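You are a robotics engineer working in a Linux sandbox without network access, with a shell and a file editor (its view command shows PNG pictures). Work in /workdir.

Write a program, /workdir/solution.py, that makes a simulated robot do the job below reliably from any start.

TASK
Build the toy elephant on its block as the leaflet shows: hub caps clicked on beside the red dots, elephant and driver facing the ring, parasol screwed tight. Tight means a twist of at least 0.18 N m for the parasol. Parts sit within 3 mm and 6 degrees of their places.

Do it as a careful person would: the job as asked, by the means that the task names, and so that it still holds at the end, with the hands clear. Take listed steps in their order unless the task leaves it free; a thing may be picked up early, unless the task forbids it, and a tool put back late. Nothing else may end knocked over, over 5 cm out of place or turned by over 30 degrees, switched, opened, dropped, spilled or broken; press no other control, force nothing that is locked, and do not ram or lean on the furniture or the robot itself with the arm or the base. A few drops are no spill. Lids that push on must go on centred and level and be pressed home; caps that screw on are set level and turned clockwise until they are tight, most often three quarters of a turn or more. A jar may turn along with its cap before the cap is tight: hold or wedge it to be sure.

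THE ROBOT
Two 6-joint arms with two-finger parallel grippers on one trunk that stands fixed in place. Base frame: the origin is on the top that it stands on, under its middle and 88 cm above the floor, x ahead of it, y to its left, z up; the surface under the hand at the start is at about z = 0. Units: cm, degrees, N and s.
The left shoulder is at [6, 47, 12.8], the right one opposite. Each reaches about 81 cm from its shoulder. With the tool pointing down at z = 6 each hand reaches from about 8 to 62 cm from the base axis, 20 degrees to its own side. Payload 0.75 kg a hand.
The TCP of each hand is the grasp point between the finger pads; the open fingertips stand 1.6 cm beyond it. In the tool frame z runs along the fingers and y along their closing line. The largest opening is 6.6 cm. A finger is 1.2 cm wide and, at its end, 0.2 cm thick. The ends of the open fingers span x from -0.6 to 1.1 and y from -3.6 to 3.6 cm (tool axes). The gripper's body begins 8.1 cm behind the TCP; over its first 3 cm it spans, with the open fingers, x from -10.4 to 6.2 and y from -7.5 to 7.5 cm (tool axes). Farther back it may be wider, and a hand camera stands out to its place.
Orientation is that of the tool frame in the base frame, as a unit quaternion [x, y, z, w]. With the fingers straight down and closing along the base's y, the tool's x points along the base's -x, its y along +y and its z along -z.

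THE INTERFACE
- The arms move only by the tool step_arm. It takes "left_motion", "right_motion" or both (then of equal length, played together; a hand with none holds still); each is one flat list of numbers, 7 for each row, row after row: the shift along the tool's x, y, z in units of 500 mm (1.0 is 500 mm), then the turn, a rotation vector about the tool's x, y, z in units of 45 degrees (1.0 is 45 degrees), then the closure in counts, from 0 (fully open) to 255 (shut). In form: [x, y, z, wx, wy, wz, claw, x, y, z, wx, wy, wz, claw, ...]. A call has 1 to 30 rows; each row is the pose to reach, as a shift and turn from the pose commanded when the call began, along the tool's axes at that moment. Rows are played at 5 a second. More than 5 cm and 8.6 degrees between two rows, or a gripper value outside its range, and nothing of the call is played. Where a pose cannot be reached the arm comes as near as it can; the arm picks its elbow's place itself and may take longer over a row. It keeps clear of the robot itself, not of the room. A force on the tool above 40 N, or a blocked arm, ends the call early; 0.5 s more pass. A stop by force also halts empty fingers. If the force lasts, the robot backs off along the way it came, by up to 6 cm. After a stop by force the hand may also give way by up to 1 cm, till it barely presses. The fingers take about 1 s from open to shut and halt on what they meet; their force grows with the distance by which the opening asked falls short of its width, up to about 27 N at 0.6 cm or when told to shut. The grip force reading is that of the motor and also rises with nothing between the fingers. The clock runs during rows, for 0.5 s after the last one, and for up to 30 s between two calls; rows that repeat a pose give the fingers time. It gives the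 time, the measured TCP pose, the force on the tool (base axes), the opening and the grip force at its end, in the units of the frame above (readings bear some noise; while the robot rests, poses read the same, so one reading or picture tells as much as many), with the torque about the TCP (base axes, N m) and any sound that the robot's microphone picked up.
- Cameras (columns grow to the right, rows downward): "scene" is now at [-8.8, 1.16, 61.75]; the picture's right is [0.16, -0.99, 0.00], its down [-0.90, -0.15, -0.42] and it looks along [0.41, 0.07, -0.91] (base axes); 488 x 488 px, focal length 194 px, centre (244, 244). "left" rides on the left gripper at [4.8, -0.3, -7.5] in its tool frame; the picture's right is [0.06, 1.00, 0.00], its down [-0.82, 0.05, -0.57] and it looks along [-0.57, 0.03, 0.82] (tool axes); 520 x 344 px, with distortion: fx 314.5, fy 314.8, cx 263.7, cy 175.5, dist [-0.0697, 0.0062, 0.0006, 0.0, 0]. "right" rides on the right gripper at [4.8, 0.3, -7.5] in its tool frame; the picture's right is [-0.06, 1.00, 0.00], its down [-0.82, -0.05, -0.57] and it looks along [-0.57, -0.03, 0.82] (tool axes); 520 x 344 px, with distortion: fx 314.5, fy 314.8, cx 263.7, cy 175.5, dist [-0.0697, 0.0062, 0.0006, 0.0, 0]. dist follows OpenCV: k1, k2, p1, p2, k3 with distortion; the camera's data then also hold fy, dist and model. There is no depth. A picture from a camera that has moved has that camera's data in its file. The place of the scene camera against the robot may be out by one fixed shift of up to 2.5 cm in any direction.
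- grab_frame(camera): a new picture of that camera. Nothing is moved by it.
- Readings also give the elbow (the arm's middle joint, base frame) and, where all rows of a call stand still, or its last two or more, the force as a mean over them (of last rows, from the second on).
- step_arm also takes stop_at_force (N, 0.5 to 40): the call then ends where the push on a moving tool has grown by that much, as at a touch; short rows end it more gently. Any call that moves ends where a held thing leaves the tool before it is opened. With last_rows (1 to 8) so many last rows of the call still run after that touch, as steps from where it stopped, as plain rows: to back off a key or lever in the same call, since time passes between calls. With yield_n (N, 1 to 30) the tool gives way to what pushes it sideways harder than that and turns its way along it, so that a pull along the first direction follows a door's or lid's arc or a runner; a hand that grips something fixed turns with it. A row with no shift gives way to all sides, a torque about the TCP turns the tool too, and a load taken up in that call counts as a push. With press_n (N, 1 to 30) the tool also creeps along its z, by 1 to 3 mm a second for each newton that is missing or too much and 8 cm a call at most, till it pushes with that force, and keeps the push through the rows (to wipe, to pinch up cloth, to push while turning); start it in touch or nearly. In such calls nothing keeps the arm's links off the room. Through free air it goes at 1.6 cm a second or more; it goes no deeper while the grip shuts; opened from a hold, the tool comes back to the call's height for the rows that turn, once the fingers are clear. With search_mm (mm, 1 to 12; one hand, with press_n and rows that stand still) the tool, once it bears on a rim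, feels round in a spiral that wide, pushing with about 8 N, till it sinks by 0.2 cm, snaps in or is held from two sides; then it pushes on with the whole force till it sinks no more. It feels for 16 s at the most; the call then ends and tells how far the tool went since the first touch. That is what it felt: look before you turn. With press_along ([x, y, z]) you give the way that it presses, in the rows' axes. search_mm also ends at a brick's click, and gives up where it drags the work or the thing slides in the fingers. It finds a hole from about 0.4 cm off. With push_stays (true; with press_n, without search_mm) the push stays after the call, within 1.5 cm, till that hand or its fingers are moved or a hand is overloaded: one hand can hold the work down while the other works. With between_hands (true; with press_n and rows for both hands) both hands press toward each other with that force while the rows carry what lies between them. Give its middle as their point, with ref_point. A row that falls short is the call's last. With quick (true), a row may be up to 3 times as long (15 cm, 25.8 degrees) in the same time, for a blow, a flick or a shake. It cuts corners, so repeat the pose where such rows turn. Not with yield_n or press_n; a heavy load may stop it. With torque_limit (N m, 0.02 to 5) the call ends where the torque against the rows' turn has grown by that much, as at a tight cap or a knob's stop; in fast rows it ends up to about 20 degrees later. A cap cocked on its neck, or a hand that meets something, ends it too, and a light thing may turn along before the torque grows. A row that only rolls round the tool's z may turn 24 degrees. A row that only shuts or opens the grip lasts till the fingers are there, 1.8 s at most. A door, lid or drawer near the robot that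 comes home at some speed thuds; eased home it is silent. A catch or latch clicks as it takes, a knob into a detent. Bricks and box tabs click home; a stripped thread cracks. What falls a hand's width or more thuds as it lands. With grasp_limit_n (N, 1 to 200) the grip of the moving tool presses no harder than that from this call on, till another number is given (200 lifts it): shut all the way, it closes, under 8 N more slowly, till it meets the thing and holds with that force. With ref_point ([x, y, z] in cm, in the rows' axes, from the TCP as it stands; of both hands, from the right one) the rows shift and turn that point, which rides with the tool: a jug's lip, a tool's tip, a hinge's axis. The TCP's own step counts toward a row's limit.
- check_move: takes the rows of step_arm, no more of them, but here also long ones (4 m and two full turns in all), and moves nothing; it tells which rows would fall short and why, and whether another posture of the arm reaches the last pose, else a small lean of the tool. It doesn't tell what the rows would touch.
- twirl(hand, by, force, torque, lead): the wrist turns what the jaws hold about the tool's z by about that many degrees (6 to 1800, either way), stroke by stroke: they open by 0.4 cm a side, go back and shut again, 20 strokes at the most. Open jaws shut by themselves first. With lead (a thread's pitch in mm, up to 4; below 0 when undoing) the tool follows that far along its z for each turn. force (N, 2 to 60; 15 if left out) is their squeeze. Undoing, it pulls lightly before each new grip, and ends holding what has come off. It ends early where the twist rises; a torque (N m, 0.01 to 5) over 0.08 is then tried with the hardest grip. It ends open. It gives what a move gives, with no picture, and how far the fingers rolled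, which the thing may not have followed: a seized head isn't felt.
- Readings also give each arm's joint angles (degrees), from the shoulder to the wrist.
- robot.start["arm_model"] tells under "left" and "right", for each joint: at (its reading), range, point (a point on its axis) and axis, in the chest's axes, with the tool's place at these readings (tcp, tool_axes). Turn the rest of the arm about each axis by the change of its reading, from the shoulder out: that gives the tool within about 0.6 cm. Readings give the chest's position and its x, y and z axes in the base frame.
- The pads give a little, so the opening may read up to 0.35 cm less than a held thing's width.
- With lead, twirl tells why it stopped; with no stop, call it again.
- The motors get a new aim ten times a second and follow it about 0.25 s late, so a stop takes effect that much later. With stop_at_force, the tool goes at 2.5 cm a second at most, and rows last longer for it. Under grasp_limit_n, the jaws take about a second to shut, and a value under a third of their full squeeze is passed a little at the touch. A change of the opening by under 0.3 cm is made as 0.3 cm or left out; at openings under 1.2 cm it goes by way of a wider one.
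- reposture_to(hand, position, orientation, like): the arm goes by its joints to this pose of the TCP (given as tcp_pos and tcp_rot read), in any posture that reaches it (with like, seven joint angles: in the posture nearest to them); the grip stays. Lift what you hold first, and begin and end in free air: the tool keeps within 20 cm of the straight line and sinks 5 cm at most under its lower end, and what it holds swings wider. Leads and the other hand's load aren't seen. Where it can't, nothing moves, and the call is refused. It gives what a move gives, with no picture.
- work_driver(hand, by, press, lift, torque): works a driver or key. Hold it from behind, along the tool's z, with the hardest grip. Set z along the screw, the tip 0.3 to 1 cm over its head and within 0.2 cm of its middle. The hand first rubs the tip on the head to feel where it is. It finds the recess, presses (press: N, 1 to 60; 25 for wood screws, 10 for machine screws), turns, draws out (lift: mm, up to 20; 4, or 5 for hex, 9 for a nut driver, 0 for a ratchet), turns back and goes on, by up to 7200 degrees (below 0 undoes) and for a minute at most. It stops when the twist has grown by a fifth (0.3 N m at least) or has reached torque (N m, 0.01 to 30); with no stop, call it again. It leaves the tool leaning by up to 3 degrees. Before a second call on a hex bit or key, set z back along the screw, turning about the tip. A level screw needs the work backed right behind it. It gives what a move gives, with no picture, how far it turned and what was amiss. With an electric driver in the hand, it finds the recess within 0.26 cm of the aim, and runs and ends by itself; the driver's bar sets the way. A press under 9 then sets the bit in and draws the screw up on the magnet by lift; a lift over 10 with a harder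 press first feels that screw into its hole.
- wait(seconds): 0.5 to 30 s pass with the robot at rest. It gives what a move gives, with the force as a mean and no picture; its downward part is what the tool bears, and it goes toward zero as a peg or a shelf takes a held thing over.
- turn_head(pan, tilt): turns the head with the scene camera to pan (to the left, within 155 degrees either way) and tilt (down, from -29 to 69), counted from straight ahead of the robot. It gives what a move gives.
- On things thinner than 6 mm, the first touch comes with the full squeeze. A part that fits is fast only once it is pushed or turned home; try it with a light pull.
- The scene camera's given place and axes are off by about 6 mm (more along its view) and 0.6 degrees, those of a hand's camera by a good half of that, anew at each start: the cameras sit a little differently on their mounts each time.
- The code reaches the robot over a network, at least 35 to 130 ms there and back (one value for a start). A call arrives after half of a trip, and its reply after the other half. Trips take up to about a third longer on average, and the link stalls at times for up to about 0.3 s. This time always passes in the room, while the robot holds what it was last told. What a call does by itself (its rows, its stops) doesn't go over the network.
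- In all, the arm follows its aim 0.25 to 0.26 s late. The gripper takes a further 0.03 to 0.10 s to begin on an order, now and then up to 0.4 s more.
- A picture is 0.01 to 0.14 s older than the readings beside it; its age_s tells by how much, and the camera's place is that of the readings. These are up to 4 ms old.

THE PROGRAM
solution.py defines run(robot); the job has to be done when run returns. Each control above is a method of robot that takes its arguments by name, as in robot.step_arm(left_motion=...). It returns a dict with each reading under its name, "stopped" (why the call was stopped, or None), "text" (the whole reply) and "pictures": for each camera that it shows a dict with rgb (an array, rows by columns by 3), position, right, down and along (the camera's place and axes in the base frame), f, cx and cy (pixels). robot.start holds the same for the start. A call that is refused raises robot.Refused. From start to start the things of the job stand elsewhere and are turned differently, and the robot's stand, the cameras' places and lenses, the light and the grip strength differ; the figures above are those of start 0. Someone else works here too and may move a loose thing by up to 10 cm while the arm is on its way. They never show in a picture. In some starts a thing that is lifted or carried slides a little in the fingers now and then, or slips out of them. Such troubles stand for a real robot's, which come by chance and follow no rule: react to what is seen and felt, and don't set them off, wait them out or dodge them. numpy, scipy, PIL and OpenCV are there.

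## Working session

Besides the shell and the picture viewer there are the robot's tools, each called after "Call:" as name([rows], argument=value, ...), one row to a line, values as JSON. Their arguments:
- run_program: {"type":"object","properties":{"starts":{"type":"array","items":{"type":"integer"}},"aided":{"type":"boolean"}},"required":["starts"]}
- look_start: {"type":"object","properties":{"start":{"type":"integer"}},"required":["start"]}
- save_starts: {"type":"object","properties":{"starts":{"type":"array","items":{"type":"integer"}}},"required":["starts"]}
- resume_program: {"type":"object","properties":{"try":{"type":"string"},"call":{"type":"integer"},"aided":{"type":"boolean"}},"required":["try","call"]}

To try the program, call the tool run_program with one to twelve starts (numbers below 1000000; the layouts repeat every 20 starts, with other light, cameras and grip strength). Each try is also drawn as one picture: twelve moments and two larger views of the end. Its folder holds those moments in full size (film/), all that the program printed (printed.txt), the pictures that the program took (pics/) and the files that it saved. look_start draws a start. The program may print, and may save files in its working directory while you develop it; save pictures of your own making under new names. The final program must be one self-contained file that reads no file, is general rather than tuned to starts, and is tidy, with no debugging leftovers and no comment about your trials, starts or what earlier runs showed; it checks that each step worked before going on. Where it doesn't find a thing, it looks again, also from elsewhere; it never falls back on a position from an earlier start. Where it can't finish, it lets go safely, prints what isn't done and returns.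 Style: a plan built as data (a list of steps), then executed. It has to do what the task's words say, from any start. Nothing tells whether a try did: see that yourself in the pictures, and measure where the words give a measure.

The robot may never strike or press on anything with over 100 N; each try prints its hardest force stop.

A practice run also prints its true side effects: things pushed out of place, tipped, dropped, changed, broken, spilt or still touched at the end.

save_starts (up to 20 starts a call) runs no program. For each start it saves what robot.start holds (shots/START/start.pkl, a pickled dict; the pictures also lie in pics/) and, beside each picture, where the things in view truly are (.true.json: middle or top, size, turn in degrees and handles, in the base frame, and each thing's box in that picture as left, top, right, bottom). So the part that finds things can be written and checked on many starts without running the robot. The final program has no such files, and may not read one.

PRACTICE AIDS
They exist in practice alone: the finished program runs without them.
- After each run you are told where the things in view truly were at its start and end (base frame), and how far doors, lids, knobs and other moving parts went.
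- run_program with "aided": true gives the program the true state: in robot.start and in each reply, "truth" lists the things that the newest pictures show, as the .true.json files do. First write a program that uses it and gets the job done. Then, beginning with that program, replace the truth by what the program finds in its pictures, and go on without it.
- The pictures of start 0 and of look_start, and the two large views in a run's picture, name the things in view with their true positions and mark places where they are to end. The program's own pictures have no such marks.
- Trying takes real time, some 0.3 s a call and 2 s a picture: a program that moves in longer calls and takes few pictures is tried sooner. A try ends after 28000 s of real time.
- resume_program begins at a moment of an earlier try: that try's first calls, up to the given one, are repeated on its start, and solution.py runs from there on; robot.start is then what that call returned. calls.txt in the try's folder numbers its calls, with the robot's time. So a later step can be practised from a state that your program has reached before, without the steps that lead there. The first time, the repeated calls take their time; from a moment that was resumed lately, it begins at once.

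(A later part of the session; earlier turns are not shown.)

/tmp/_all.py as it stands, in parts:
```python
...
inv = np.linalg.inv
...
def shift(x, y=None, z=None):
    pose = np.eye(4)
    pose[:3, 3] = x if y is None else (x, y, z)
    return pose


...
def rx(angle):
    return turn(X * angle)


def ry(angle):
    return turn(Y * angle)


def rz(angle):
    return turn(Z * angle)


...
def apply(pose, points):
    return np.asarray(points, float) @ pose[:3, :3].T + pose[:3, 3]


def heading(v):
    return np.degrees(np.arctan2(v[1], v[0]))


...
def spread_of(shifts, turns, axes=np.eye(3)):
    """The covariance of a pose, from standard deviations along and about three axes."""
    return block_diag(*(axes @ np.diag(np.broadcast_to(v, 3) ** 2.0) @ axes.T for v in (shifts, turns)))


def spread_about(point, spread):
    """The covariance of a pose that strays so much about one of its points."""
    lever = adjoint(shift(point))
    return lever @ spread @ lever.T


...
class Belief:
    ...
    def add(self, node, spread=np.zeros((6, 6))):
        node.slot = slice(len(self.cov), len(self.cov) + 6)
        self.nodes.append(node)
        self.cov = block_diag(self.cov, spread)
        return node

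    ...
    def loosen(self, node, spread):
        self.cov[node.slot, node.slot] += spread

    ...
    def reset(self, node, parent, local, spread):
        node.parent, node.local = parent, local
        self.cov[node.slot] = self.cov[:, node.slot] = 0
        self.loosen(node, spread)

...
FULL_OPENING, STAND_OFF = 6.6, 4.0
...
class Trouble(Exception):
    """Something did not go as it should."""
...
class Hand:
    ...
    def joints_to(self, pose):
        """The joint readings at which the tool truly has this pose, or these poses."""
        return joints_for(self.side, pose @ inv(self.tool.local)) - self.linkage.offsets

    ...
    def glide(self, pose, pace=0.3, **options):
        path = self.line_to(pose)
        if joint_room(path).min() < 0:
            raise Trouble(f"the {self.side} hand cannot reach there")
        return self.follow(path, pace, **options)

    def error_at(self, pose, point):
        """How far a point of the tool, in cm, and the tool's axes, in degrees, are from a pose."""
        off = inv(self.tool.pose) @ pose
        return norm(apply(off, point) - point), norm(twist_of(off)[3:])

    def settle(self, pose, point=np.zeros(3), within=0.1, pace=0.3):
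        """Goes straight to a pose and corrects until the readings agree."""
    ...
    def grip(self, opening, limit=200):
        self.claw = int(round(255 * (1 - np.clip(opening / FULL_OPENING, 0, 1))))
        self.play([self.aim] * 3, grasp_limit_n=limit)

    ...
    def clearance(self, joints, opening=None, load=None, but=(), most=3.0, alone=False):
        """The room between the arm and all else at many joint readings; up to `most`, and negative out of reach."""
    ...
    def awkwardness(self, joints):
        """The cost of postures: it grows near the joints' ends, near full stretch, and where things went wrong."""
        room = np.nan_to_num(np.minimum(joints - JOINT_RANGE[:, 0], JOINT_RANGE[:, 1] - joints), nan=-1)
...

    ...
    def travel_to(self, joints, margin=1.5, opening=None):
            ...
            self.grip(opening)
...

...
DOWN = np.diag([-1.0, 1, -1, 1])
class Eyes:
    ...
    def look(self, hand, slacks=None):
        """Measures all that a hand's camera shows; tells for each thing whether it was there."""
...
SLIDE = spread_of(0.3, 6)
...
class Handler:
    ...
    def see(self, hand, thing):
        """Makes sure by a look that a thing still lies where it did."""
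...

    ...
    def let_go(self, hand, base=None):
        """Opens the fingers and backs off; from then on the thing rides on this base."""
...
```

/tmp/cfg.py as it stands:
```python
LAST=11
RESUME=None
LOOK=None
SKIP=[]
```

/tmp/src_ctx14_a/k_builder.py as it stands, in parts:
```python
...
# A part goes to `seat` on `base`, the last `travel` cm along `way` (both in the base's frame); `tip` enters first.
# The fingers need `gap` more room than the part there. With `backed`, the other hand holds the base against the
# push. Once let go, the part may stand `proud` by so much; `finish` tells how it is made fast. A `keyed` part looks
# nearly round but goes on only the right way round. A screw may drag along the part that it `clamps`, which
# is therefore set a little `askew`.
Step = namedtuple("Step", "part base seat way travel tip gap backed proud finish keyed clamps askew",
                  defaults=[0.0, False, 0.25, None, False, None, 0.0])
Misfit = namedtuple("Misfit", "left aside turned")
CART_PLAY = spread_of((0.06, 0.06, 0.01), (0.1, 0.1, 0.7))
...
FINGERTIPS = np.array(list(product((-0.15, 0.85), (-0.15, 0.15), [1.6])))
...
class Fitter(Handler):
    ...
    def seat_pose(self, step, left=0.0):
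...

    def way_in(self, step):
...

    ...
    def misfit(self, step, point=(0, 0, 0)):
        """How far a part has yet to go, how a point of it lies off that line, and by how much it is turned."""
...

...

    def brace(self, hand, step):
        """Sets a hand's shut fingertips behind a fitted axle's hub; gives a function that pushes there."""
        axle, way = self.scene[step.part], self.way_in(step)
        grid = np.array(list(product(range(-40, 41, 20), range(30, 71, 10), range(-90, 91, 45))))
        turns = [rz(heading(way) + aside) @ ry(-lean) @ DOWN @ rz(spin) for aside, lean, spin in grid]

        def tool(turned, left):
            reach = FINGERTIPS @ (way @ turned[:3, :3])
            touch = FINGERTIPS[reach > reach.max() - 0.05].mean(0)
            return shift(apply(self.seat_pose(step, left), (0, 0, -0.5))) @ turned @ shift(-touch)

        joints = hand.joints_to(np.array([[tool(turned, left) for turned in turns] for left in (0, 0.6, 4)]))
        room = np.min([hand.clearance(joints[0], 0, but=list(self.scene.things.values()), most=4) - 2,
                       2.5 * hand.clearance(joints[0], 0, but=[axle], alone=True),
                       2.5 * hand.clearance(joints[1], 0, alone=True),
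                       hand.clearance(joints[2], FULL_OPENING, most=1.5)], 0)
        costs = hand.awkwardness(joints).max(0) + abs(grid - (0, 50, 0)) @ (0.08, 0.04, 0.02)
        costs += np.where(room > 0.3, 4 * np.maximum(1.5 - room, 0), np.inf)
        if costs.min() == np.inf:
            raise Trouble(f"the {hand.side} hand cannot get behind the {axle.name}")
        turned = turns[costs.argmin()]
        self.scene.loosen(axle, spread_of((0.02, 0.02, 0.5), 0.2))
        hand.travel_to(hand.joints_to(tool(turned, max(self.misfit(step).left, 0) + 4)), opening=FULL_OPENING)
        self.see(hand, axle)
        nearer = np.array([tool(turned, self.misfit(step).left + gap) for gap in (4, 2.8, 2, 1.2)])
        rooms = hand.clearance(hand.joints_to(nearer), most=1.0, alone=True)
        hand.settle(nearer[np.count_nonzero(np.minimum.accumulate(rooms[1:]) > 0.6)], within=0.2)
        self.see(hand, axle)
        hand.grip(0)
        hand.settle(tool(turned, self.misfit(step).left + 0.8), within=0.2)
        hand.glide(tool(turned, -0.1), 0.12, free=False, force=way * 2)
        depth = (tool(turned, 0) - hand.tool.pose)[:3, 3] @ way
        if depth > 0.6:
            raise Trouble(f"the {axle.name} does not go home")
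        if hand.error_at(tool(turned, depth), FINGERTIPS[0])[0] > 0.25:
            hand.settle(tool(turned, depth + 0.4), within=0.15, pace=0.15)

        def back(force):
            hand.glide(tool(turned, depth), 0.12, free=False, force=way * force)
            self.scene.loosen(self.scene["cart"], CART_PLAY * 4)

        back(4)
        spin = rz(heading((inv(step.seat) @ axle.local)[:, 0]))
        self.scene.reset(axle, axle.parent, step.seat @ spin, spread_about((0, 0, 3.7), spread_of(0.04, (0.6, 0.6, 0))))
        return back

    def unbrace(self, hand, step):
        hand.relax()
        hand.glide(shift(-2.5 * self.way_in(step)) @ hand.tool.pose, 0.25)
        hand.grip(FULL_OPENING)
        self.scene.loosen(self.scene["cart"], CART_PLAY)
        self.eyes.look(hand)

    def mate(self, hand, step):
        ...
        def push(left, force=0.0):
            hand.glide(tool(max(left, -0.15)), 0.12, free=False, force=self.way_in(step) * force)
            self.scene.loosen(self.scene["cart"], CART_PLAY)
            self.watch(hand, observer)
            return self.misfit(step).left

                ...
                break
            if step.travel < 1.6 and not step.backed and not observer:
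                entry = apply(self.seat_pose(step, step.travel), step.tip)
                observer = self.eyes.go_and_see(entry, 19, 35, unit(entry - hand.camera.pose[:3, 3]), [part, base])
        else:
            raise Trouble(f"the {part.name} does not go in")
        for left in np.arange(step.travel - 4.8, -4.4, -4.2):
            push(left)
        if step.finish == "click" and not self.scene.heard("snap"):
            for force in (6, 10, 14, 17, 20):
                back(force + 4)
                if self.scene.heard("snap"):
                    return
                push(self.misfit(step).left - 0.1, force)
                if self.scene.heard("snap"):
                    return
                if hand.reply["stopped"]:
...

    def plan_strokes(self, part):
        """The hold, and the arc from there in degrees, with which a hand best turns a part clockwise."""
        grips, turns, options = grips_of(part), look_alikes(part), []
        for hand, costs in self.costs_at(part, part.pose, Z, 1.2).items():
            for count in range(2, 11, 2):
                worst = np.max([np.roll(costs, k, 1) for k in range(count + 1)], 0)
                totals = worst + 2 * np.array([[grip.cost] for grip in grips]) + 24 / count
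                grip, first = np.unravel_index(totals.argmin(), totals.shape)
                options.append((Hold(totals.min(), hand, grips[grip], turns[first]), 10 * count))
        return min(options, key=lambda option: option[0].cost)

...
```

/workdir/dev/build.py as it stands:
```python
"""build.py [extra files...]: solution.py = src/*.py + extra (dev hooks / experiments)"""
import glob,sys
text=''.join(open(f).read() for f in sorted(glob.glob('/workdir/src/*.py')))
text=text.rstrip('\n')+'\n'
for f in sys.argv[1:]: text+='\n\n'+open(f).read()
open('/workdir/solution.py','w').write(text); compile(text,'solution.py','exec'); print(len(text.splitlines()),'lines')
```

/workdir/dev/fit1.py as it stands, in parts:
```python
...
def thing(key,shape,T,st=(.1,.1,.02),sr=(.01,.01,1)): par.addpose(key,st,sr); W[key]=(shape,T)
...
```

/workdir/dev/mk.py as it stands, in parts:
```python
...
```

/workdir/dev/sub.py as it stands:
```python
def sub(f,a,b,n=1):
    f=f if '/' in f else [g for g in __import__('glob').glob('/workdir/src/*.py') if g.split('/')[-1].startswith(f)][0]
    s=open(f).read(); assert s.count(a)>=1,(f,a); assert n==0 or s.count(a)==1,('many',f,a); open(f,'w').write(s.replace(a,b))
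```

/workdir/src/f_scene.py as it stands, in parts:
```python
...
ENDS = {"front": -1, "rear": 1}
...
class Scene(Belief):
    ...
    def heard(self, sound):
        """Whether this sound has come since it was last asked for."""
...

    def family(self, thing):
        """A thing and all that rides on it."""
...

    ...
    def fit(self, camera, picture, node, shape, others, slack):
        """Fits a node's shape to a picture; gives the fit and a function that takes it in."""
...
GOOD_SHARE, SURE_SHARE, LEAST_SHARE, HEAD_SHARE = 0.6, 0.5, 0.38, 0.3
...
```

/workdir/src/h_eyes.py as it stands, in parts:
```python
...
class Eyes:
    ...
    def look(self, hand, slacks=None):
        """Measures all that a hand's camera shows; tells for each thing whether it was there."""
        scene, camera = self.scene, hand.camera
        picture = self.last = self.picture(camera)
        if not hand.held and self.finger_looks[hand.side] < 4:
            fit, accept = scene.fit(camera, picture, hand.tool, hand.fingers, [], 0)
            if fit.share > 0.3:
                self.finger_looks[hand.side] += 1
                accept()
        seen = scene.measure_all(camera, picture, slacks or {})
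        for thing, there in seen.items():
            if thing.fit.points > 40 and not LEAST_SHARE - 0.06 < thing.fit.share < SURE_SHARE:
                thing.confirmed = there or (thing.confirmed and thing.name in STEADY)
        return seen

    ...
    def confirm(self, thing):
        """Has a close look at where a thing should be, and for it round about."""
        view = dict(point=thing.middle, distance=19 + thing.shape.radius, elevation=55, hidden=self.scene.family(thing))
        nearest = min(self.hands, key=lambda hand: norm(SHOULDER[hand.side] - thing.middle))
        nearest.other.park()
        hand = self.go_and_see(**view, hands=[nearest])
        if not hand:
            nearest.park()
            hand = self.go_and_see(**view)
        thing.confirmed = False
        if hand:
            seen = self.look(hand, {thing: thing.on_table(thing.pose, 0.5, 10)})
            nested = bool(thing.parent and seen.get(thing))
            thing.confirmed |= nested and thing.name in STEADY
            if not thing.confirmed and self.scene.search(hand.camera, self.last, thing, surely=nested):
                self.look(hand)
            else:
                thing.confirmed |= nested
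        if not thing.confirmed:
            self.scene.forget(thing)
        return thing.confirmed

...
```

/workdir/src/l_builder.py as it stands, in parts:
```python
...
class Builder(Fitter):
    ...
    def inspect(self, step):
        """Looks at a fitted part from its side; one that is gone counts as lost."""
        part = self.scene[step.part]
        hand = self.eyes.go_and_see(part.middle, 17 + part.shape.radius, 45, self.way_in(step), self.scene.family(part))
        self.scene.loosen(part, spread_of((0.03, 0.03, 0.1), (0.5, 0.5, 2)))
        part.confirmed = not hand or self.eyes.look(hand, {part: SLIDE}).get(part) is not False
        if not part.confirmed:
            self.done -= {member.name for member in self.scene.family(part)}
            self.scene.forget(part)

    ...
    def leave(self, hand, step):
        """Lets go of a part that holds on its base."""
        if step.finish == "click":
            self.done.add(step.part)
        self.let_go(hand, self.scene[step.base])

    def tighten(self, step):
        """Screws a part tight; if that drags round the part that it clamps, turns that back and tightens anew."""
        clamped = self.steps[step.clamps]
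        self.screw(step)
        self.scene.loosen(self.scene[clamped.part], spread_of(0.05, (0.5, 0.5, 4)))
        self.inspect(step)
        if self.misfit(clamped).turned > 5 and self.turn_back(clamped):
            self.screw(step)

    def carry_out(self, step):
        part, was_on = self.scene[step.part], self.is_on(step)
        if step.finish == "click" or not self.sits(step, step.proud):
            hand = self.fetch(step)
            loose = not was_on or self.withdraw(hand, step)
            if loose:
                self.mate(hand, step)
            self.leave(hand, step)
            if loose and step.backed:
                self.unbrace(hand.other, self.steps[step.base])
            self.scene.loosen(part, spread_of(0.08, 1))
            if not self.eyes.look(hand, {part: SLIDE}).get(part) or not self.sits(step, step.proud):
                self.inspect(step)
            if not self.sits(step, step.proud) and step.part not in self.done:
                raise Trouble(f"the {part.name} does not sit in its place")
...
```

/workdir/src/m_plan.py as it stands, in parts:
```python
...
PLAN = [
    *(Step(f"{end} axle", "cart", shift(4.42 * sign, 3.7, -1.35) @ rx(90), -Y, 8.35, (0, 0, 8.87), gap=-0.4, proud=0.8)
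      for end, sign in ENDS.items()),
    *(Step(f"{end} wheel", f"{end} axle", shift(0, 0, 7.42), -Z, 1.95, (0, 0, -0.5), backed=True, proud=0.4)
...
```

```bash
cd /workdir; cat > /tmp/e2.py <<'EOF'
exec(open('/workdir/dev/sub.py').read())
sub('k_','''# The fingers need `gap` more room than the part there. With `backed`, the other hand holds the base against the
# push. Once let go, the part may stand `proud` by so much; `finish` tells how it is made fast. A `keyed` part looks
# nearly round but goes on only the right way round. A screw may drag along the part that it `clamps`, which
# is therefore set a little `askew`.
Step = namedtuple("Step", "part base seat way travel tip gap backed proud finish keyed clamps askew",
                  defaults=[0.0, False, 0.25, None, False, None, 0.0])''',
'''# The fingers need `gap` more room than the part there, and aim so far `short` of it. With `backed`, the other hand
# holds the base against the push. Once let go, the part may stand `proud` by so much; `finish` tells how it is made
# fast. A `keyed` part looks nearly round but goes on only the right way round. A screw may drag along the part that
# it `clamps`, which is therefore set a little `askew`.
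Step = namedtuple("Step", "part base seat way travel tip gap short backed proud finish keyed clamps askew",
                  defaults=[0.0, -0.15, False, 0.25, None, False, None, 0.0])''')
sub('k_','hand.glide(tool(max(left, -0.15)), 0.12','hand.glide(tool(max(left, step.short)), 0.12')
sub('m_','''    *(Step(f"{end} axle", "cart", shift(4.42 * sign, 3.7, -1.35) @ rx(90), -Y, 8.35, (0, 0, 8.87), gap=-0.4, proud=0.8)
      for end, sign in ENDS.items()),''','''    *(Step(f"{end} axle", "cart", shift(4.42 * sign, 3.7, -1.35) @ rx(90), -Y, 8.35, (0, 0, 8.87), gap=-0.4, short=0.25,
           proud=1.3) for end, sign in ENDS.items()),''')
s=open('/workdir/src/k_builder.py').read()
a=s.index('    def brace(self'); b=s.index('    def unbrace(self')
s=s[:a]+'''    def brace(self, hand, step):
        """Sets a hand's shut fingertips behind a part that is on its base; gives a function that pushes there."""
        part, way, inward = self.scene[step.part], self.way_in(step), step.way @ step.seat[:3, :3]
        heel, proud = inward * (part.shape.vertices @ inward).min(), max(self.misfit(step).left, 0)
        grid = np.array(list(product(range(-40, 41, 20), range(30, 71, 10), range(-90, 91, 45))))
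        turns = [rz(heading(way) + aside) @ ry(-lean) @ DOWN @ rz(spin) for aside, lean, spin in grid]

        def tool(turned, left):
            reach = FINGERTIPS @ (way @ turned[:3, :3])
            touch = FINGERTIPS[reach > reach.max() - 0.05].mean(0)
            return shift(apply(self.seat_pose(step, left), heel)) @ turned @ shift(-touch)

        home, near, far = (hand.joints_to(np.array([tool(turned, left) for turned in turns]))
                           for left in (0, proud + 0.6, proud + 4))
        room = np.min([hand.clearance(home, 0, but=list(self.scene.things.values()), most=4) - 2,
                       2.5 * hand.clearance(home, 0, but=[part], alone=True),
                       2.5 * hand.clearance(near, 0, alone=True),
                       hand.clearance(far, FULL_OPENING, most=1.5)], 0)
        costs = hand.awkwardness(np.array([home, near, far])).max(0) + abs(grid - (0, 50, 0)) @ (0.08, 0.04, 0.02)
        costs += np.where(room > 0.3, 4 * np.maximum(1.5 - room, 0), np.inf)
        if costs.min() == np.inf:
            raise Trouble(f"the {hand.side} hand cannot get behind the {part.name}")
        turned = turns[costs.argmin()]
        self.scene.loosen(part, spread_of((0.02, 0.02, 0.5), 0.2))
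        hand.travel_to(far[costs.argmin()], opening=FULL_OPENING)
        self.see(hand, part)
        nearer = np.array([tool(turned, self.misfit(step).left + gap) for gap in (4, 2.8, 2, 1.2)])
        rooms = hand.clearance(hand.joints_to(nearer), most=1.0, alone=True)
        hand.settle(nearer[np.count_nonzero(np.minimum.accumulate(rooms[1:]) > 0.6)], within=0.2)
        self.see(hand, part)
        hand.grip(0)
        hand.settle(tool(turned, self.misfit(step).left + 0.8), within=0.2)
        hand.glide(tool(turned, -0.1), 0.12, free=False, force=way * 2)
        depth = (tool(turned, 0) - hand.tool.pose)[:3, 3] @ way
        if depth > 0.6:
            raise Trouble(f"the {part.name} does not go home")
        if hand.error_at(tool(turned, depth), FINGERTIPS[0])[0] > 0.25:
            hand.settle(tool(turned, depth + 0.4), within=0.15, pace=0.15)

        def press(force):
            hand.glide(tool(turned, depth), 0.12, free=False, force=way * force)
            self.scene.loosen(self.scene["cart"], CART_PLAY * 4)

        press(4)
        spin = rz(heading((inv(step.seat) @ part.local)[:, 0]))
        self.scene.reset(part, part.parent, step.seat @ spin, spread_about((0, 0, 3.7), spread_of(0.04, (0.6, 0.6, 0))))
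        return press

'''+s[b:]
a=s.index('        if step.finish == "click" and not self.scene.heard("snap"):'); b=s.index('    def plan_strokes')
s=s[:a]+'''        if step.finish == "click":
            self.click(hand, step, lambda force: push(self.misfit(step).left - 0.1, force), back)

    def click(self, hand, step, press, back):
        """Presses a part on until it clicks: in the grip first, and from behind if that does not do."""
        def squeeze(*forces):
            for force, (side, extra) in product(forces, ((back, 4), (press, 0))):
                if self.scene.heard("snap"):
                    return True
                side(force + extra)
                if hand.reply["stopped"]:
                    break
            return self.scene.heard("snap")

        if squeeze(6, 10, 14, 17):
            return
        back(4)
        self.let_go(hand, self.scene[step.base])
        self.scene.loosen(self.scene[step.part], SLIDE)
        press = self.brace(hand, step)
        clicked = squeeze(10, 14, 17, 20, 23)
        back(4)
        self.unbrace(hand, step)
        if not clicked:
            raise Trouble(f"the {step.part} does not click on")

'''+s[b:]
open('/workdir/src/k_builder.py','w').write(s)
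sub('l_','''            self.done.add(step.part)
        self.let_go(hand, self.scene[step.base])
''','''            self.done.add(step.part)
        if hand.held:
            self.let_go(hand, self.scene[step.base])
''')
sub('l_','''        part.confirmed = not hand or self.eyes.look(hand, {part: SLIDE}).get(part) is not False
''','''        seen = not hand or self.eyes.look(hand, {part: SLIDE}).get(part) is not False
        part.confirmed = seen and self.misfit(step).left < step.travel + 0.6
''')
sub('h_','''            if thing.fit.points > 40 and not LEAST_SHARE - 0.06 < thing.fit.share < SURE_SHARE:
''','''            telling = thing.fit.points > 40 and not LEAST_SHARE - 0.06 < thing.fit.share < SURE_SHARE
            if telling or there and thing.fit.share > GOOD_SHARE:
''')
sub('h_','''        view = dict(point=thing.middle, distance=19 + thing.shape.radius, elevation=55, hidden=self.scene.family(thing))
''','''        distance = min(19 + thing.shape.radius, 11 + 4 * thing.shape.radius)
        view = dict(point=thing.middle, distance=distance, elevation=55, hidden=self.scene.family(thing))
''')
EOF
python3 /tmp/e2.py; awk 'length>120' src/*; cat dev/x_job.py; grep -n "wrap_method\|def wrap" dev/hooks.py | head -30; grep -n "STEP\|TROUBLE" runs/054_start119/log.txt | cut -c1-150 | head -30;  ls runs/054_start119/states runs/054_start129/looks | tr '\n' ' '
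```

```text
def _mis(b, step):
    p, base = b.scene[step.part], b.scene[step.base]
    pose = inv(base.pose) @ p.pose
    alike = min(look_alikes(p), key=lambda t: norm(twist_of(inv(step.seat @ t) @ pose)[3:]))
    off = apply(pose @ inv(alike), step.tip) - apply(step.seat, step.tip)
    _, _, cov = b.scene.relative(base, p)
    _, aside, _ = b.misfit(step, step.tip); return 'tip left %.2f' % b.misfit(step).left, 'aside', aside, 'rot', b.seat_pose(step)[:3,:3] @ twist_of(inv(step.seat) @ pose @ inv(alike))[3:]
    J = pose[:3, :3] @ adjoint(shift(-apply(inv(alike), step.tip)))[:3]
    return 'tip', off, 'sd', np.sqrt(np.diag(J @ cov @ J.T)), 'rot', step.seat[:3,:3] @ twist_of(inv(step.seat) @ pose @ inv(alike))[3:]
def _after_look(self, seen, b, hand, slacks=None, **k):
    st = DEV.step
    if st and DEV.job.scene[st.part].found and norm(DEV.job.scene[st.part].pose[:3,3] - (DEV.job.scene[st.base].pose @ st.seat)[:3,3]) < st.travel + 4:
        log('   ', *_mis(DEV.job, st))
wrap_method(Eyes, 'look', _after_look)
def _after_follow(self, r, b, path, pace=1.0, free=True, **k):
    log('move', self.side, 'rows/pace', pace, 'err', (tool_pose(self.side, self.joints) - tool_pose(self.side, path[-1]))[:3, 3], 'at', self.tool.pose[:3, 3], 'F', self.force, 'op %.2f' % self.opening, *(['TWIST %.2f' % (self.torque @ self.tool.pose[:3, 2] / self.tool.pose[2, 2]), 'Mz', self.torque[2]] if pace == 1.1 else []), *(['local', twist_of(self.held.local)] if self.held and 0 else []))
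wrap_method(Hand, 'follow', _after_follow)
wrap_method(Hand, 'grip', lambda self, r, b, opening, *a, **k: log('grip', self.side, '%.2f ->' % opening, self.opening, self.reply[self.side + '_grip_force']))
wrap_method(Handler, 'approach', None, lambda self, part, hold: log('PICK', part.name, hold.hand.side, 'cost %.1f' % hold.cost, 'lean', round(np.degrees(np.arctan2(-hold.grip.pose[0,2], -hold.grip.pose[2,2]))), 'z', (part.pose @ hold.turned @ hold.grip.pose)[:3, 2]))
def save_state(b, k):
    os.makedirs('states', exist_ok=True)
    pickle.dump(dict(scene=freeze(b.scene), start=DEV.start, k=k, calls=DEV.calls, eyes=b.eyes.finger_looks, done=set(b.done), reply={h.side: {a: v for a, v in h.reply.items() if a != 'pictures'} for h in b.hands}), open(f'states/{k}.pkl', 'wb'))
    log('STATE', k)
def begin(robot):
    robot = Spy(robot); DEV.step = None
    if RESUME:
        st = pickle.load(open(RESUME, 'rb')); robot.start = st['start']; DEV.calls = st['calls']
        if LOOK: st['scene'] = pickle.load(open(LOOK[0], 'rb'))['after']; DEV.calls = LOOK[1]
    DEV.start = robot.start
    b = DEV.job = Builder(robot, [s for k, s in enumerate(PLAN) if k not in SKIP and k < LAST])
    if RESUME:
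        thaw(b.scene, st['scene']); b.eyes.finger_looks = st['eyes']; b.done = {n for n in st.get('done', {s.part for s in PLAN[:st['k']]}) if n in b.steps}
        for h in b.hands: h.reply = st['reply'][h.side]
        real = Hand.take_aim
        Hand.take_aim = lambda self, joints, **o: real(self, self.joints)
    return b, 0
DEV.saved = 0
def _before_advance(self):
    save_state(self, DEV.saved); DEV.saved += 1
wrap_method(Builder, 'free_hands', None, _before_advance)
def _m(self, step): m = self.misfit(step); return np.array([m.left, norm(m.aside), m.turned])
def _before_step(self, step): DEV.step = step; log('STEP', step.part)
wrap_method(Builder, 'carry_out', lambda self, r, b, step: log('DONE', step.part, _m(self, step)), _before_step)
wrap_method(Builder, 'inspect', lambda self, r, b, step: log('INSPECT', step.part, self.scene[step.part].confirmed, _m(self, step)))
wrap_method(Eyes, 'confirm', lambda self, r, b, thing: log('CONFIRM', thing.name, r))
wrap_method(Eyes, 'hunt', None, lambda self, thing: log('HUNT', thing.name))
wrap_method(Handler, 'put_down', None, lambda self, hand, pose: log('PUT', hand.held.name, pose[:3, 3], pose[2, :3]))
wrap_method(Handler, 'slide_aside', None, lambda self, f, *a: log('SLIDE', f.name))
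_fit = Scene.fit
def _fit_logged(self, camera, picture, node, *a):
    r = _fit(self, camera, picture, node, *a)
    if camera.name == 'scene': log('headfit', node.name, '%.2f/%d' % (r[0].share, r[0].points))
    return r
Scene.fit = _fit_logged
def run(robot):
    try:
        b, first = begin(robot)
        undone = b.build(); log('END', undone, 'cpu %.0f' % time.process_time())
        print('undone', undone, 'calls', DEV.calls)
    except Exception:
        log(traceback.format_exc()); print(traceback.format_exc()[-300:])
DEV.trace = open('trace.pkl', 'wb')
def _after_play(self, r, b, aims, **k):
    pickle.dump(dict(call=DEV.calls, side=self.side, done=r, aim=np.array(self.aim), last=np.array(aims[-1]), first=np.array(aims[0]), n=len(aims), q=self.joints.copy(), F=self.force, M=np.array(self.reply[self.side + '_torque']), held=self.held and self.held.name, lag=self.lag.copy()), DEV.trace); DEV.trace.flush()
wrap_method(Hand, 'play', _after_play)
30:def wrap_method(cls, name, after=None, before=None):
44:wrap_method(Eyes, 'look', _look_after, _look_before)
49:wrap_method(Scene, 'search', _search_after, lambda self, *a, **k: pickle.dumps(freeze(self)))
28:[18 52] STEP front axle
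80:[53 117] STEP rear axle
149:[105 214] STEP front wheel
212:[149 300] STEP rear wheel
276:[194 388] STEP front cap
351:[246 482] STEP rear cap
420:[300 577] TROUBLE the rear cap does not click on
443:[315 620] STEP rear cap
511:[369 715] TROUBLE the rear cap does not click on
535:[383 751] STEP rear cap
552:[399 782] TROUBLE the right hand was stopped on its way
571:[406 797] STEP rear cap
572:[406 797] TROUBLE no hand reaches the rear cap or its place
645:[454 919] STEP rear cap
649:[457 928] TROUBLE the rear cap is not where it was
721:[503 1040] STEP rear cap
801:[558 1135] STEP elephant
849:[593 1201] STEP saddle
891:[621 1251] STEP seat
935:[653 1322] STEP driver
977:[684 1384] STEP parasol
runs/054_start119/states: 0.pkl 1.pkl 10.pkl 11.pkl 12.pkl 13.pkl 14.pkl 15.pkl 16.pkl 17.pkl 2.pkl 3.pkl 4.pkl 5.pkl 6.pkl 7.pkl 8.pkl 9.pkl  runs/054_start129/looks: 102.pkl 104.pkl 106.pkl 109.pkl 11.pkl 120.pkl 120_rear_axle.pkl 122.pkl 126.pkl 128.pkl 128_rear_axle.pkl 130_rear_axle.pkl 132.pkl 132_rear_axle.pkl 134.pkl 134_rear_axle.pkl 136.pkl 136_rear_axle.pkl 138.pkl 138_rear_axle.pkl 14.pkl 140.pkl 140_rear_axle.pkl 141.pkl 143.pkl 143_rear_axle.pkl 145.pkl 145_rear_axle.pkl 147.pkl 147_rear_axle.pkl 151.pkl 151_rear_axle.pkl 156.pkl 156_rear_axle.pkl 160.pkl 160_rear_axle.pkl 162.pkl 162_rear_axle.pkl 164.pkl 164_rear_axle.pkl 165.pkl 167.pkl 167_rear_axle.pkl 169.pkl 169_rear_axle.pkl 17.pkl 170.pkl 172.pkl 172_rear_axle.pkl 175_rear_axle.pkl 177.pkl 177_rear_axle.pkl 179.pkl 179_rear_axle.pkl 180.pkl 182.pkl 182_rear_axle.pkl 184.pkl 184_rear_axle.pkl 185.pkl 188.pkl 188_rear_axle.pkl 19.pkl 190.pkl 190_rear_axle.pkl 193.pkl 193_rear_axle.pkl 196.pkl 196_rear_axle.pkl 199.pkl 199_rear_axle.pkl 202.pkl 202_rear_axle.pkl 203.pkl 205.pkl 205_rear_axle.pkl 209.pkl 209_rear_axle.pkl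 213.pkl 213_rear_axle.pkl 215.pkl 215_rear_axle.pkl 217.pkl 217_rear_axle.pkl 22.pkl 220_rear_axle.pkl 223.pkl 223_rear_axle.pkl 225.pkl 225_rear_axle.pkl 227.pkl 227_rear_axle.pkl 229.pkl 229_rear_axle.pkl 231.pkl 231_rear_axle.pkl 234.pkl 234_rear_axle.pkl 235.pkl 238.pkl 238_rear_axle.pkl 241.pkl 241_rear_axle.pkl 244.pkl 244_rear_axle.pkl 248.pkl 248_rear_axle.pkl 252.pkl 254.pkl 256.pkl 259.pkl 262.pkl 264.pkl 266.pkl 27.pkl 271.pkl 273.pkl 275.pkl 277.pkl 281.pkl 285.pkl 287.pkl 29.pkl 290.pkl 294.pkl 297.pkl 299.pkl 301.pkl 308.pkl 310.pkl 313.pkl 315.pkl 317.pkl 32.pkl 324.pkl 325.pkl 332.pkl 334.pkl 337.pkl 341.pkl 343.pkl 345.pkl 347.pkl 35.pkl 354.pkl 357.pkl 361.pkl 363.pkl 365.pkl 37.pkl 372.pkl 373.pkl 378.pkl 380.pkl 383.pkl 387.pkl 389.pkl 39.pkl 391.pkl 394.pkl 401.pkl 403.pkl 405.pkl 407.pkl 409.pkl 412.pkl 415.pkl 422.pkl 423.pkl 43.pkl 430.pkl 432.pkl 435.pkl 438.pkl 440.pkl 442.pkl 444.pkl 453.pkl 456.pkl 460.pkl 462.pkl 464.pkl 466.pkl 469.pkl 47.pkl 472.pkl 475.pkl 482.pkl 483.pkl 489.pkl 491.pkl 494.pkl 4_block.pkl 4_driver.pkl 4_elephant.pkl 4_holder.pkl 4_leaflet.pkl 4_parasol.pkl 4_rack.pkl 4_rest.pkl 4_saddle.pkl 4_seat.pkl 501.pkl 503.pkl 508.pkl 513.pkl 515.pkl 519.pkl 52.pkl 520.pkl 522.pkl 523.pkl 525.pkl 526.pkl 530.pkl 536.pkl 538.pkl 54.pkl 541.pkl 544.pkl 546.pkl 549.pkl 554.pkl 556.pkl 558.pkl 560.pkl 564.pkl 569.pkl 57.pkl 571.pkl 575.pkl 578.pkl 581.pkl 584.pkl 589.pkl 591.pkl 593.pkl 597.pkl 6.pkl 60.pkl 601.pkl 603.pkl 605.pkl 610.pkl 613.pkl 616.pkl 619.pkl 624.pkl 626.pkl 628.pkl 63.pkl 632.pkl 636.pkl 638.pkl 641.pkl 644.pkl 647.pkl 649.pkl 65.pkl 652.pkl 654.pkl 660.pkl 661.pkl 663.pkl 664.pkl 666.pkl 667.pkl 671.pkl 674.pkl 676.pkl 679.pkl 689.pkl 69.pkl 699.pkl 709.pkl 71.pkl 719.pkl 729.pkl 73.pkl 738.pkl 748.pkl 75.pkl 758.pkl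 769.pkl 778.pkl 788.pkl 79.pkl 798.pkl 8.pkl 808.pkl 819.pkl 830.pkl 835.pkl 837.pkl 839.pkl 84.pkl 841.pkl 843.pkl 845.pkl 847.pkl 86.pkl 89.pkl 93.pkl 96.pkl 
```

```bash
cd /workdir; cat > /tmp/e3.py <<'EOF'
exec(open('/workdir/dev/sub.py').read())
sub('k_','        def squeeze(*forces):\n            for force, (side, extra) in product(forces, ((back, 4), (press, 0))):','        def squeeze(front, forces):\n            for force, (side, extra) in product(forces, ((back, 4), (front, 0))):')
sub('k_','squeeze(6, 10, 14, 17)','squeeze(press, (6, 10, 14, 17))')
sub('k_','''        press = self.brace(hand, step)
        clicked = squeeze(10, 14, 17, 20, 23)
''','''        clicked = squeeze(self.brace(hand, step), (10, 14, 17, 20, 23))
''')
EOF
python3 /tmp/e3.py; python3 dev/mk.py 6 resume=054_start119:5; sed -i 's/squeeze(press, (6, 10, 14, 17))/squeeze(press, (6,))/' solution.py; grep -c "squeeze(press, (6,))" solution.py
```

```text
2569 lines
resume 054_start119 call 242
1
```

Call:
resume_program(try="054_start119", call=242)

```text
start 119: the program ran to its end; ended at 675 s after 104 calls; force stops 0; side effects: none; picture: runs/055_start119/film.png
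truly, at the start (base frame, cm): wheeled axle middle [7.1, 15.3, 3.0], turned 96.0 degrees; spoked wheel middle [7.4, -12.7, 3.0], turned 17.0 degrees; wheeled axle middle [13.9, 16.0, 3.0], turned 96.0 degrees; spoked wheel middle [13.9, -10.8, 3.0], turned 17.0 degrees; brass elephant middle [35.8, 17.3, 5.0], turned 24.0 degrees; red saddle middle [35.0, 35.3, 1.7], turned -180.0 degrees; round seat middle [16.9, 29.3, 1.0], turned 15.0 degrees; elephant driver middle [39.3, -1.8, 2.0], turned 47.0 degrees; parasol middle [19.8, -33.7, 2.4], turned 158.0 degrees; toy cart middle [26.8, -2.0, 4.7], turned -90.0 degrees; toy elephant leaflet middle [54.8, -3.4, 13.3], turned -89.0 degrees; wheel rack middle [11.6, -14.6, 1.2], turned -73.0 degrees; parasol block middle [36.6, -27.0, 1.0], turned -90.0 degrees; axle rest middle [10.5, 15.8, 1.6], turned -84.0 degrees
truly, at the end (base frame, cm): wheeled axle middle [23.1, -2.5, 4.3], turned 2.0 degrees; spoked wheel middle [32.0, -5.7, 4.2], turned -178.0 degrees; wheeled axle middle [31.9, -2.3, 4.3], turned 2.0 degrees; spoked wheel middle [23.3, -5.9, 4.2], turned 2.0 degrees; brass elephant middle [30.1, 23.8, 5.0], turned -90.0 degrees; red saddle middle [35.0, 35.3, 1.7], turned -180.0 degrees; round seat middle [16.9, 29.3, 1.0], turned 15.0 degrees; elephant driver middle [39.3, -1.8, 2.0], turned 47.0 degrees; parasol middle [19.8, -33.7, 2.4], turned 158.0 degrees; parasol block middle [36.6, -27.0, 1.0], turned -90.0 degrees
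undone [] calls 346
```

```bash
cd /workdir; grep -v "^\S* \S* look\|headfit" runs/055_start119/log.txt | cut -c1-170 | tail -62
```

```text
[290 561] move right rows/pace 0.12 err [ 0.24 -0.13  0.05] at [32.7  -7.42  5.35] F [17.7 14.4 -2.3] op 1.48
[291 561]     tip left 0.52 aside [-0.02  0.    0.  ] rot [-0.2  -0.61  0.28]
[292 564] move right rows/pace 0.15 err [-0.02  0.04 -0.06] at [32.68 -8.15  5.27] F [11.5 10.6 -0.7] op 1.48
[293 564]     tip left 1.23 aside [ 0.   -0.   -0.05] rot [-0.24 -0.15  0.4 ]
[294 567] move right rows/pace 0.12 err [ 0.08 -0.34 -0.07] at [32.77 -7.64  5.25] F [-15.8 -17.5   1.2] op 1.48
[295 567]     tip left 0.72 aside [ 0.08 -0.   -0.07] rot [-0.56  0.11  0.24]
[296 569] move right rows/pace 0.12 err [ 0.15 -0.04  0.05] at [32.8  -7.3   5.42] F [ 6.6  5.4 -5.4] op 1.48
[297 569]     tip left 0.45 aside [0.07 0.   0.08] rot [-0.17 -0.27 -0.43]
[298 572] move right rows/pace 0.12 err [ 0.07 -0.06  0.08] at [32.72 -7.25  5.27] F [ -8.8 -10.1   2.5] op 1.48
[299 572]     tip left 0.33 aside [ 0.01 -0.   -0.07] rot [-0.14 -0.2   0.48]
[300 575] move right rows/pace 0.12 err [ 0.02 -0.27  0.01] at [32.76 -7.12  5.26] F [ -8.5 -13.2   3.7] op 1.48
[301 575]     tip left 0.17 aside [ 0.03 -0.   -0.07] rot [-0.77  0.    0.07]
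[302 578] move left rows/pace 0.12 err [0.47 0.08 0.58] at [32.37  3.52  5.81] F [-6.3 22.1  6.4] op 0.00
[303 580] move right rows/pace 0.12 err [ 0.01 -0.09  0.05] at [32.75 -7.1   5.29] F [14.8  6.7 -2.7] op 1.48
[304 580]     tip left 0.20 aside [ 0.02 -0.   -0.02] rot [-0.08 -0.26  0.06]
[305 584] move left rows/pace 0.12 err [0.57 0.2  0.18] at [32.41  3.69  5.4 ] F [7.7 0.8 4.8] op 0.00
[307 586] grip right 2.68 -> 2.69 0.1
[308 590] move right rows/pace 0.25 err [-0.04  0.03 -0.14] at [35.28 -7.68  8.19] F [ 6.8  5.1 -0.1] op 2.69
[309 595] move right rows/pace 1.0 err [ 0.11  0.06 -0.03] at [ 31.92 -13.13   5.18] F [ 3.9  4.7 -3. ] op 2.69
[310 597] grip right 6.60 -> 6.59 0.1
[311 597]     tip left 0.27 aside [ 0.02 -0.   -0.11] rot [1.4  0.8  1.42]
[312 600] move right rows/pace 0.3 err [-0.06 -0.18  0.02] at [ 31.82 -10.7    5.32] F [-2.5 -0.8 -1.5] op 6.59
[313 600]     tip left 0.23 aside [ 0.03 -0.   -0.08] rot [1.55 2.24 0.87]
[314 603] grip right 0.00 -> 0.0 18.1
[315 605] move right rows/pace 0.3 err [-0.03  0.07  0.13] at [ 31.84 -10.07   5.39] F [-1.6  0.3 -0.8] op 0.00
[316 608] move right rows/pace 0.12 err [ 0.02 -0.06  0.14] at [31.88 -9.06  5.4 ] F [ -7.4 -12.4   4.9] op 0.00
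[317 609] move right rows/pace 0.12 err [ 0.02 -0.01  0.06] at [31.89 -9.07  5.31] F [ 1.8 -5.3  4.3] op 0.00
[318 611] move left rows/pace 0.12 err [0.67 0.26 0.03] at [32.43  3.78  5.21] F [ 2.8 15.1 -8.3] op 0.00
[319 613] move right rows/pace 0.12 err [-0.04 -0.04  0.05] at [31.83 -9.1   5.3 ] F [ -6.8 -16.4   5.5] op 0.00
[320 615] move left rows/pace 0.12 err [0.65 0.21 0.14] at [32.41  3.73  5.31] F [11.8  6.3 -3. ] op 0.00
[321 616] move right rows/pace 0.12 err [-0.    0.01  0.07] at [31.87 -9.05  5.32] F [ -2.4 -17.4   6. ] op 0.00
[322 618] REPLY step_arm None {'heard': 'snap'}
[322 618] move left rows/pace 0.12 err [0.64 0.22 0.15] at [32.39  3.74  5.32] F [ 8.1 13.9  1.4] op 0.00
[323 620] move left rows/pace 0.12 err [0.58 0.3  0.01] at [32.34  3.82  5.19] F [2.8 5.2 1.9] op 0.00
[325 624] move right rows/pace 0.25 err [-0.03 -0.03 -0.18] at [ 31.86 -11.47   5.28] F [-0.7 -1.2 -3.5] op 0.00
[326 626] grip right 6.60 -> 6.59 0.1
[327 626]     tip left 0.00 aside [ 0.1  -0.   -0.12] rot [-0.83  2.19 -0.6 ]
[329 632] move left rows/pace 0.25 err [ 0.09 -0.08  0.08] at [32.41  6.22  5.15] F [ 3.7 -5.5 -0.7] op 0.00
[330 634] grip left 6.60 -> 6.59 0.1
[331 634]     tip left 0.00 aside [ 0.09  0.   -0.12] rot [-0.85  2.19 -0.59]
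[332 634]     tip left -0.00 aside [ 0.06 -0.   -0.14] rot [-0.95  2.21 -0.39]
[332 634] DONE rear cap [-0.    0.15  0.95]
[332 634] STATE 1
[333 640] move left rows/pace 1.0 err [-0.07 -0.04 -0.07] at [28.21 47.78 29.86] F [ 0.6  0.3 -2.2] op 6.59
[334 646] move right rows/pace 1.0 err [ 0.04  0.06 -0.04] at [ 27.19 -46.8   30.45] F [ 2.5  0.8 -2.8] op 6.59
[335 646] INSPECT front axle True [0.14 0.06 0.15]
[335 646] INSPECT rear axle True [-0.01  0.05  0.26]
[337 656] move right rows/pace 1.0 err [-0.18 -0.05 -0.07] at [30.56 -6.17 11.53] F [-5.2 -6.8 -5.4] op 6.59
[338 656]     tip left -0.02 aside [ 0.05 -0.   -0.13] rot [-0.86  2.2  -0.07]
[338 656] INSPECT front wheel True [0.21 0.11 0.87]
[339 659] move right rows/pace 1.0 err [ 0.08 -0.01  0.07] at [39.6  -5.88 11.79] F [-1.  -2.8 -1.9] op 6.59
[340 659]     tip left -0.02 aside [ 0.05 -0.   -0.13] rot [-0.92  2.21 -0.06]
[340 659] INSPECT rear wheel True [0.07 0.11 0.95]
[341 663] move right rows/pace 1.0 err [-0.06  0.09  0.14] at [29.78 -7.21 10.86] F [ 3.5  4.  -0.6] op 6.59
[342 663]     tip left -0.01 aside [ 0.05 -0.   -0.13] rot [-0.88  2.22 -0.03]
[342 663] INSPECT front cap True [0.11 0.03 0.59]
[343 666] move right rows/pace 1.0 err [-0.15 -0.04 -0.12] at [38.52 -7.14 10.67] F [-8.4 -8.1 -5.6] op 6.59
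[344 666]     tip left -0.01 aside [ 0.04 -0.   -0.13] rot [-0.75  2.21  0.01]
[344 666] INSPECT rear cap True [-0.01  0.13  0.7 ]
[344 666] STATE 2
[346 675] move right rows/pace 1.0 err [ 0.01 -0.01  0.11] at [ 27.19 -46.88  30.6 ] F [ 2.  -0.3  1.1] op 6.59
[346 675] END [] cpu 29
```

```bash
cd /workdir; grep -n "STEP\|TROUBLE\|HUNT\|CONFIRM\|search\|REPLY\|PICK" runs/054_start129/log.txt | sed -n '20,50p' | cut -c1-170; python3 dev/show.py 054_start129 120,122,126,128 none 1
```

```text
79:[50 108] PICK front axle left cost 3.0 lean -120 z [-0.16 -0.51 -0.85]
131:[82 169] STEP rear axle
132:[82 169] PICK elephant left cost 0.0 lean 0 z [ 0. -0. -1.]
152:[102 212] PICK rear axle left cost 1.5 lean -100 z [-0.34 -0.16 -0.93]
162:[112 231] REPLY step_arm stopped in row 11 (left hand): the held thing left the tool; the commanded pose is now the measured one {'stopped in row 11 (left hand)': 'th
164:[114 233] TROUBLE the rear axle has left the fingers
179:[120 250] search left rear axle False
180:[120 250] CONFIRM rear axle True
181:[120 250] STEP rear axle
182:[120 250] PICK rear axle left cost 2.8 lean -100 z [-0.18 -0.34 -0.92]
185:[122 256] TROUBLE the rear axle is not where it was
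198:[126 268] CONFIRM rest True
201:[128 270] search left rear axle False
202:[128 270] CONFIRM rear axle False
203:[128 270] HUNT rear axle
205:[130 277] search scene rear axle False
208:[132 284] search left rear axle False
211:[134 287] search left rear axle False
214:[136 291] search left rear axle False
217:[138 295] search left rear axle True [40.35  4.92  1.33] up [ 0.97  0.01 -0.25] share 0.40
220:[140 299] search left rear axle True [45.1  -5.72  1.35] up [ 0.98 -0.01 -0.18] share 0.39
222:[141 299] CONFIRM rear axle False
225:[143 307] search left rear axle False
228:[145 313] search left rear axle False
231:[147 317] search left rear axle False
235:[151 329] search right rear axle True [11.06 21.39  1.36] up [ 0.97  0.   -0.26] share 0.56
239:[156 346] search left rear axle False
240:[156 346] CONFIRM rear axle False
244:[160 360] search right rear axle False
247:[162 367] search right rear axle True [ 43.78 -21.83   1.39] up [ 0.96  0.01 -0.28] share 0.47
250:[164 371] search right rear axle True [ 43.99 -23.1    1.32] up [ 0.97  0.01 -0.24] share 0.42
```

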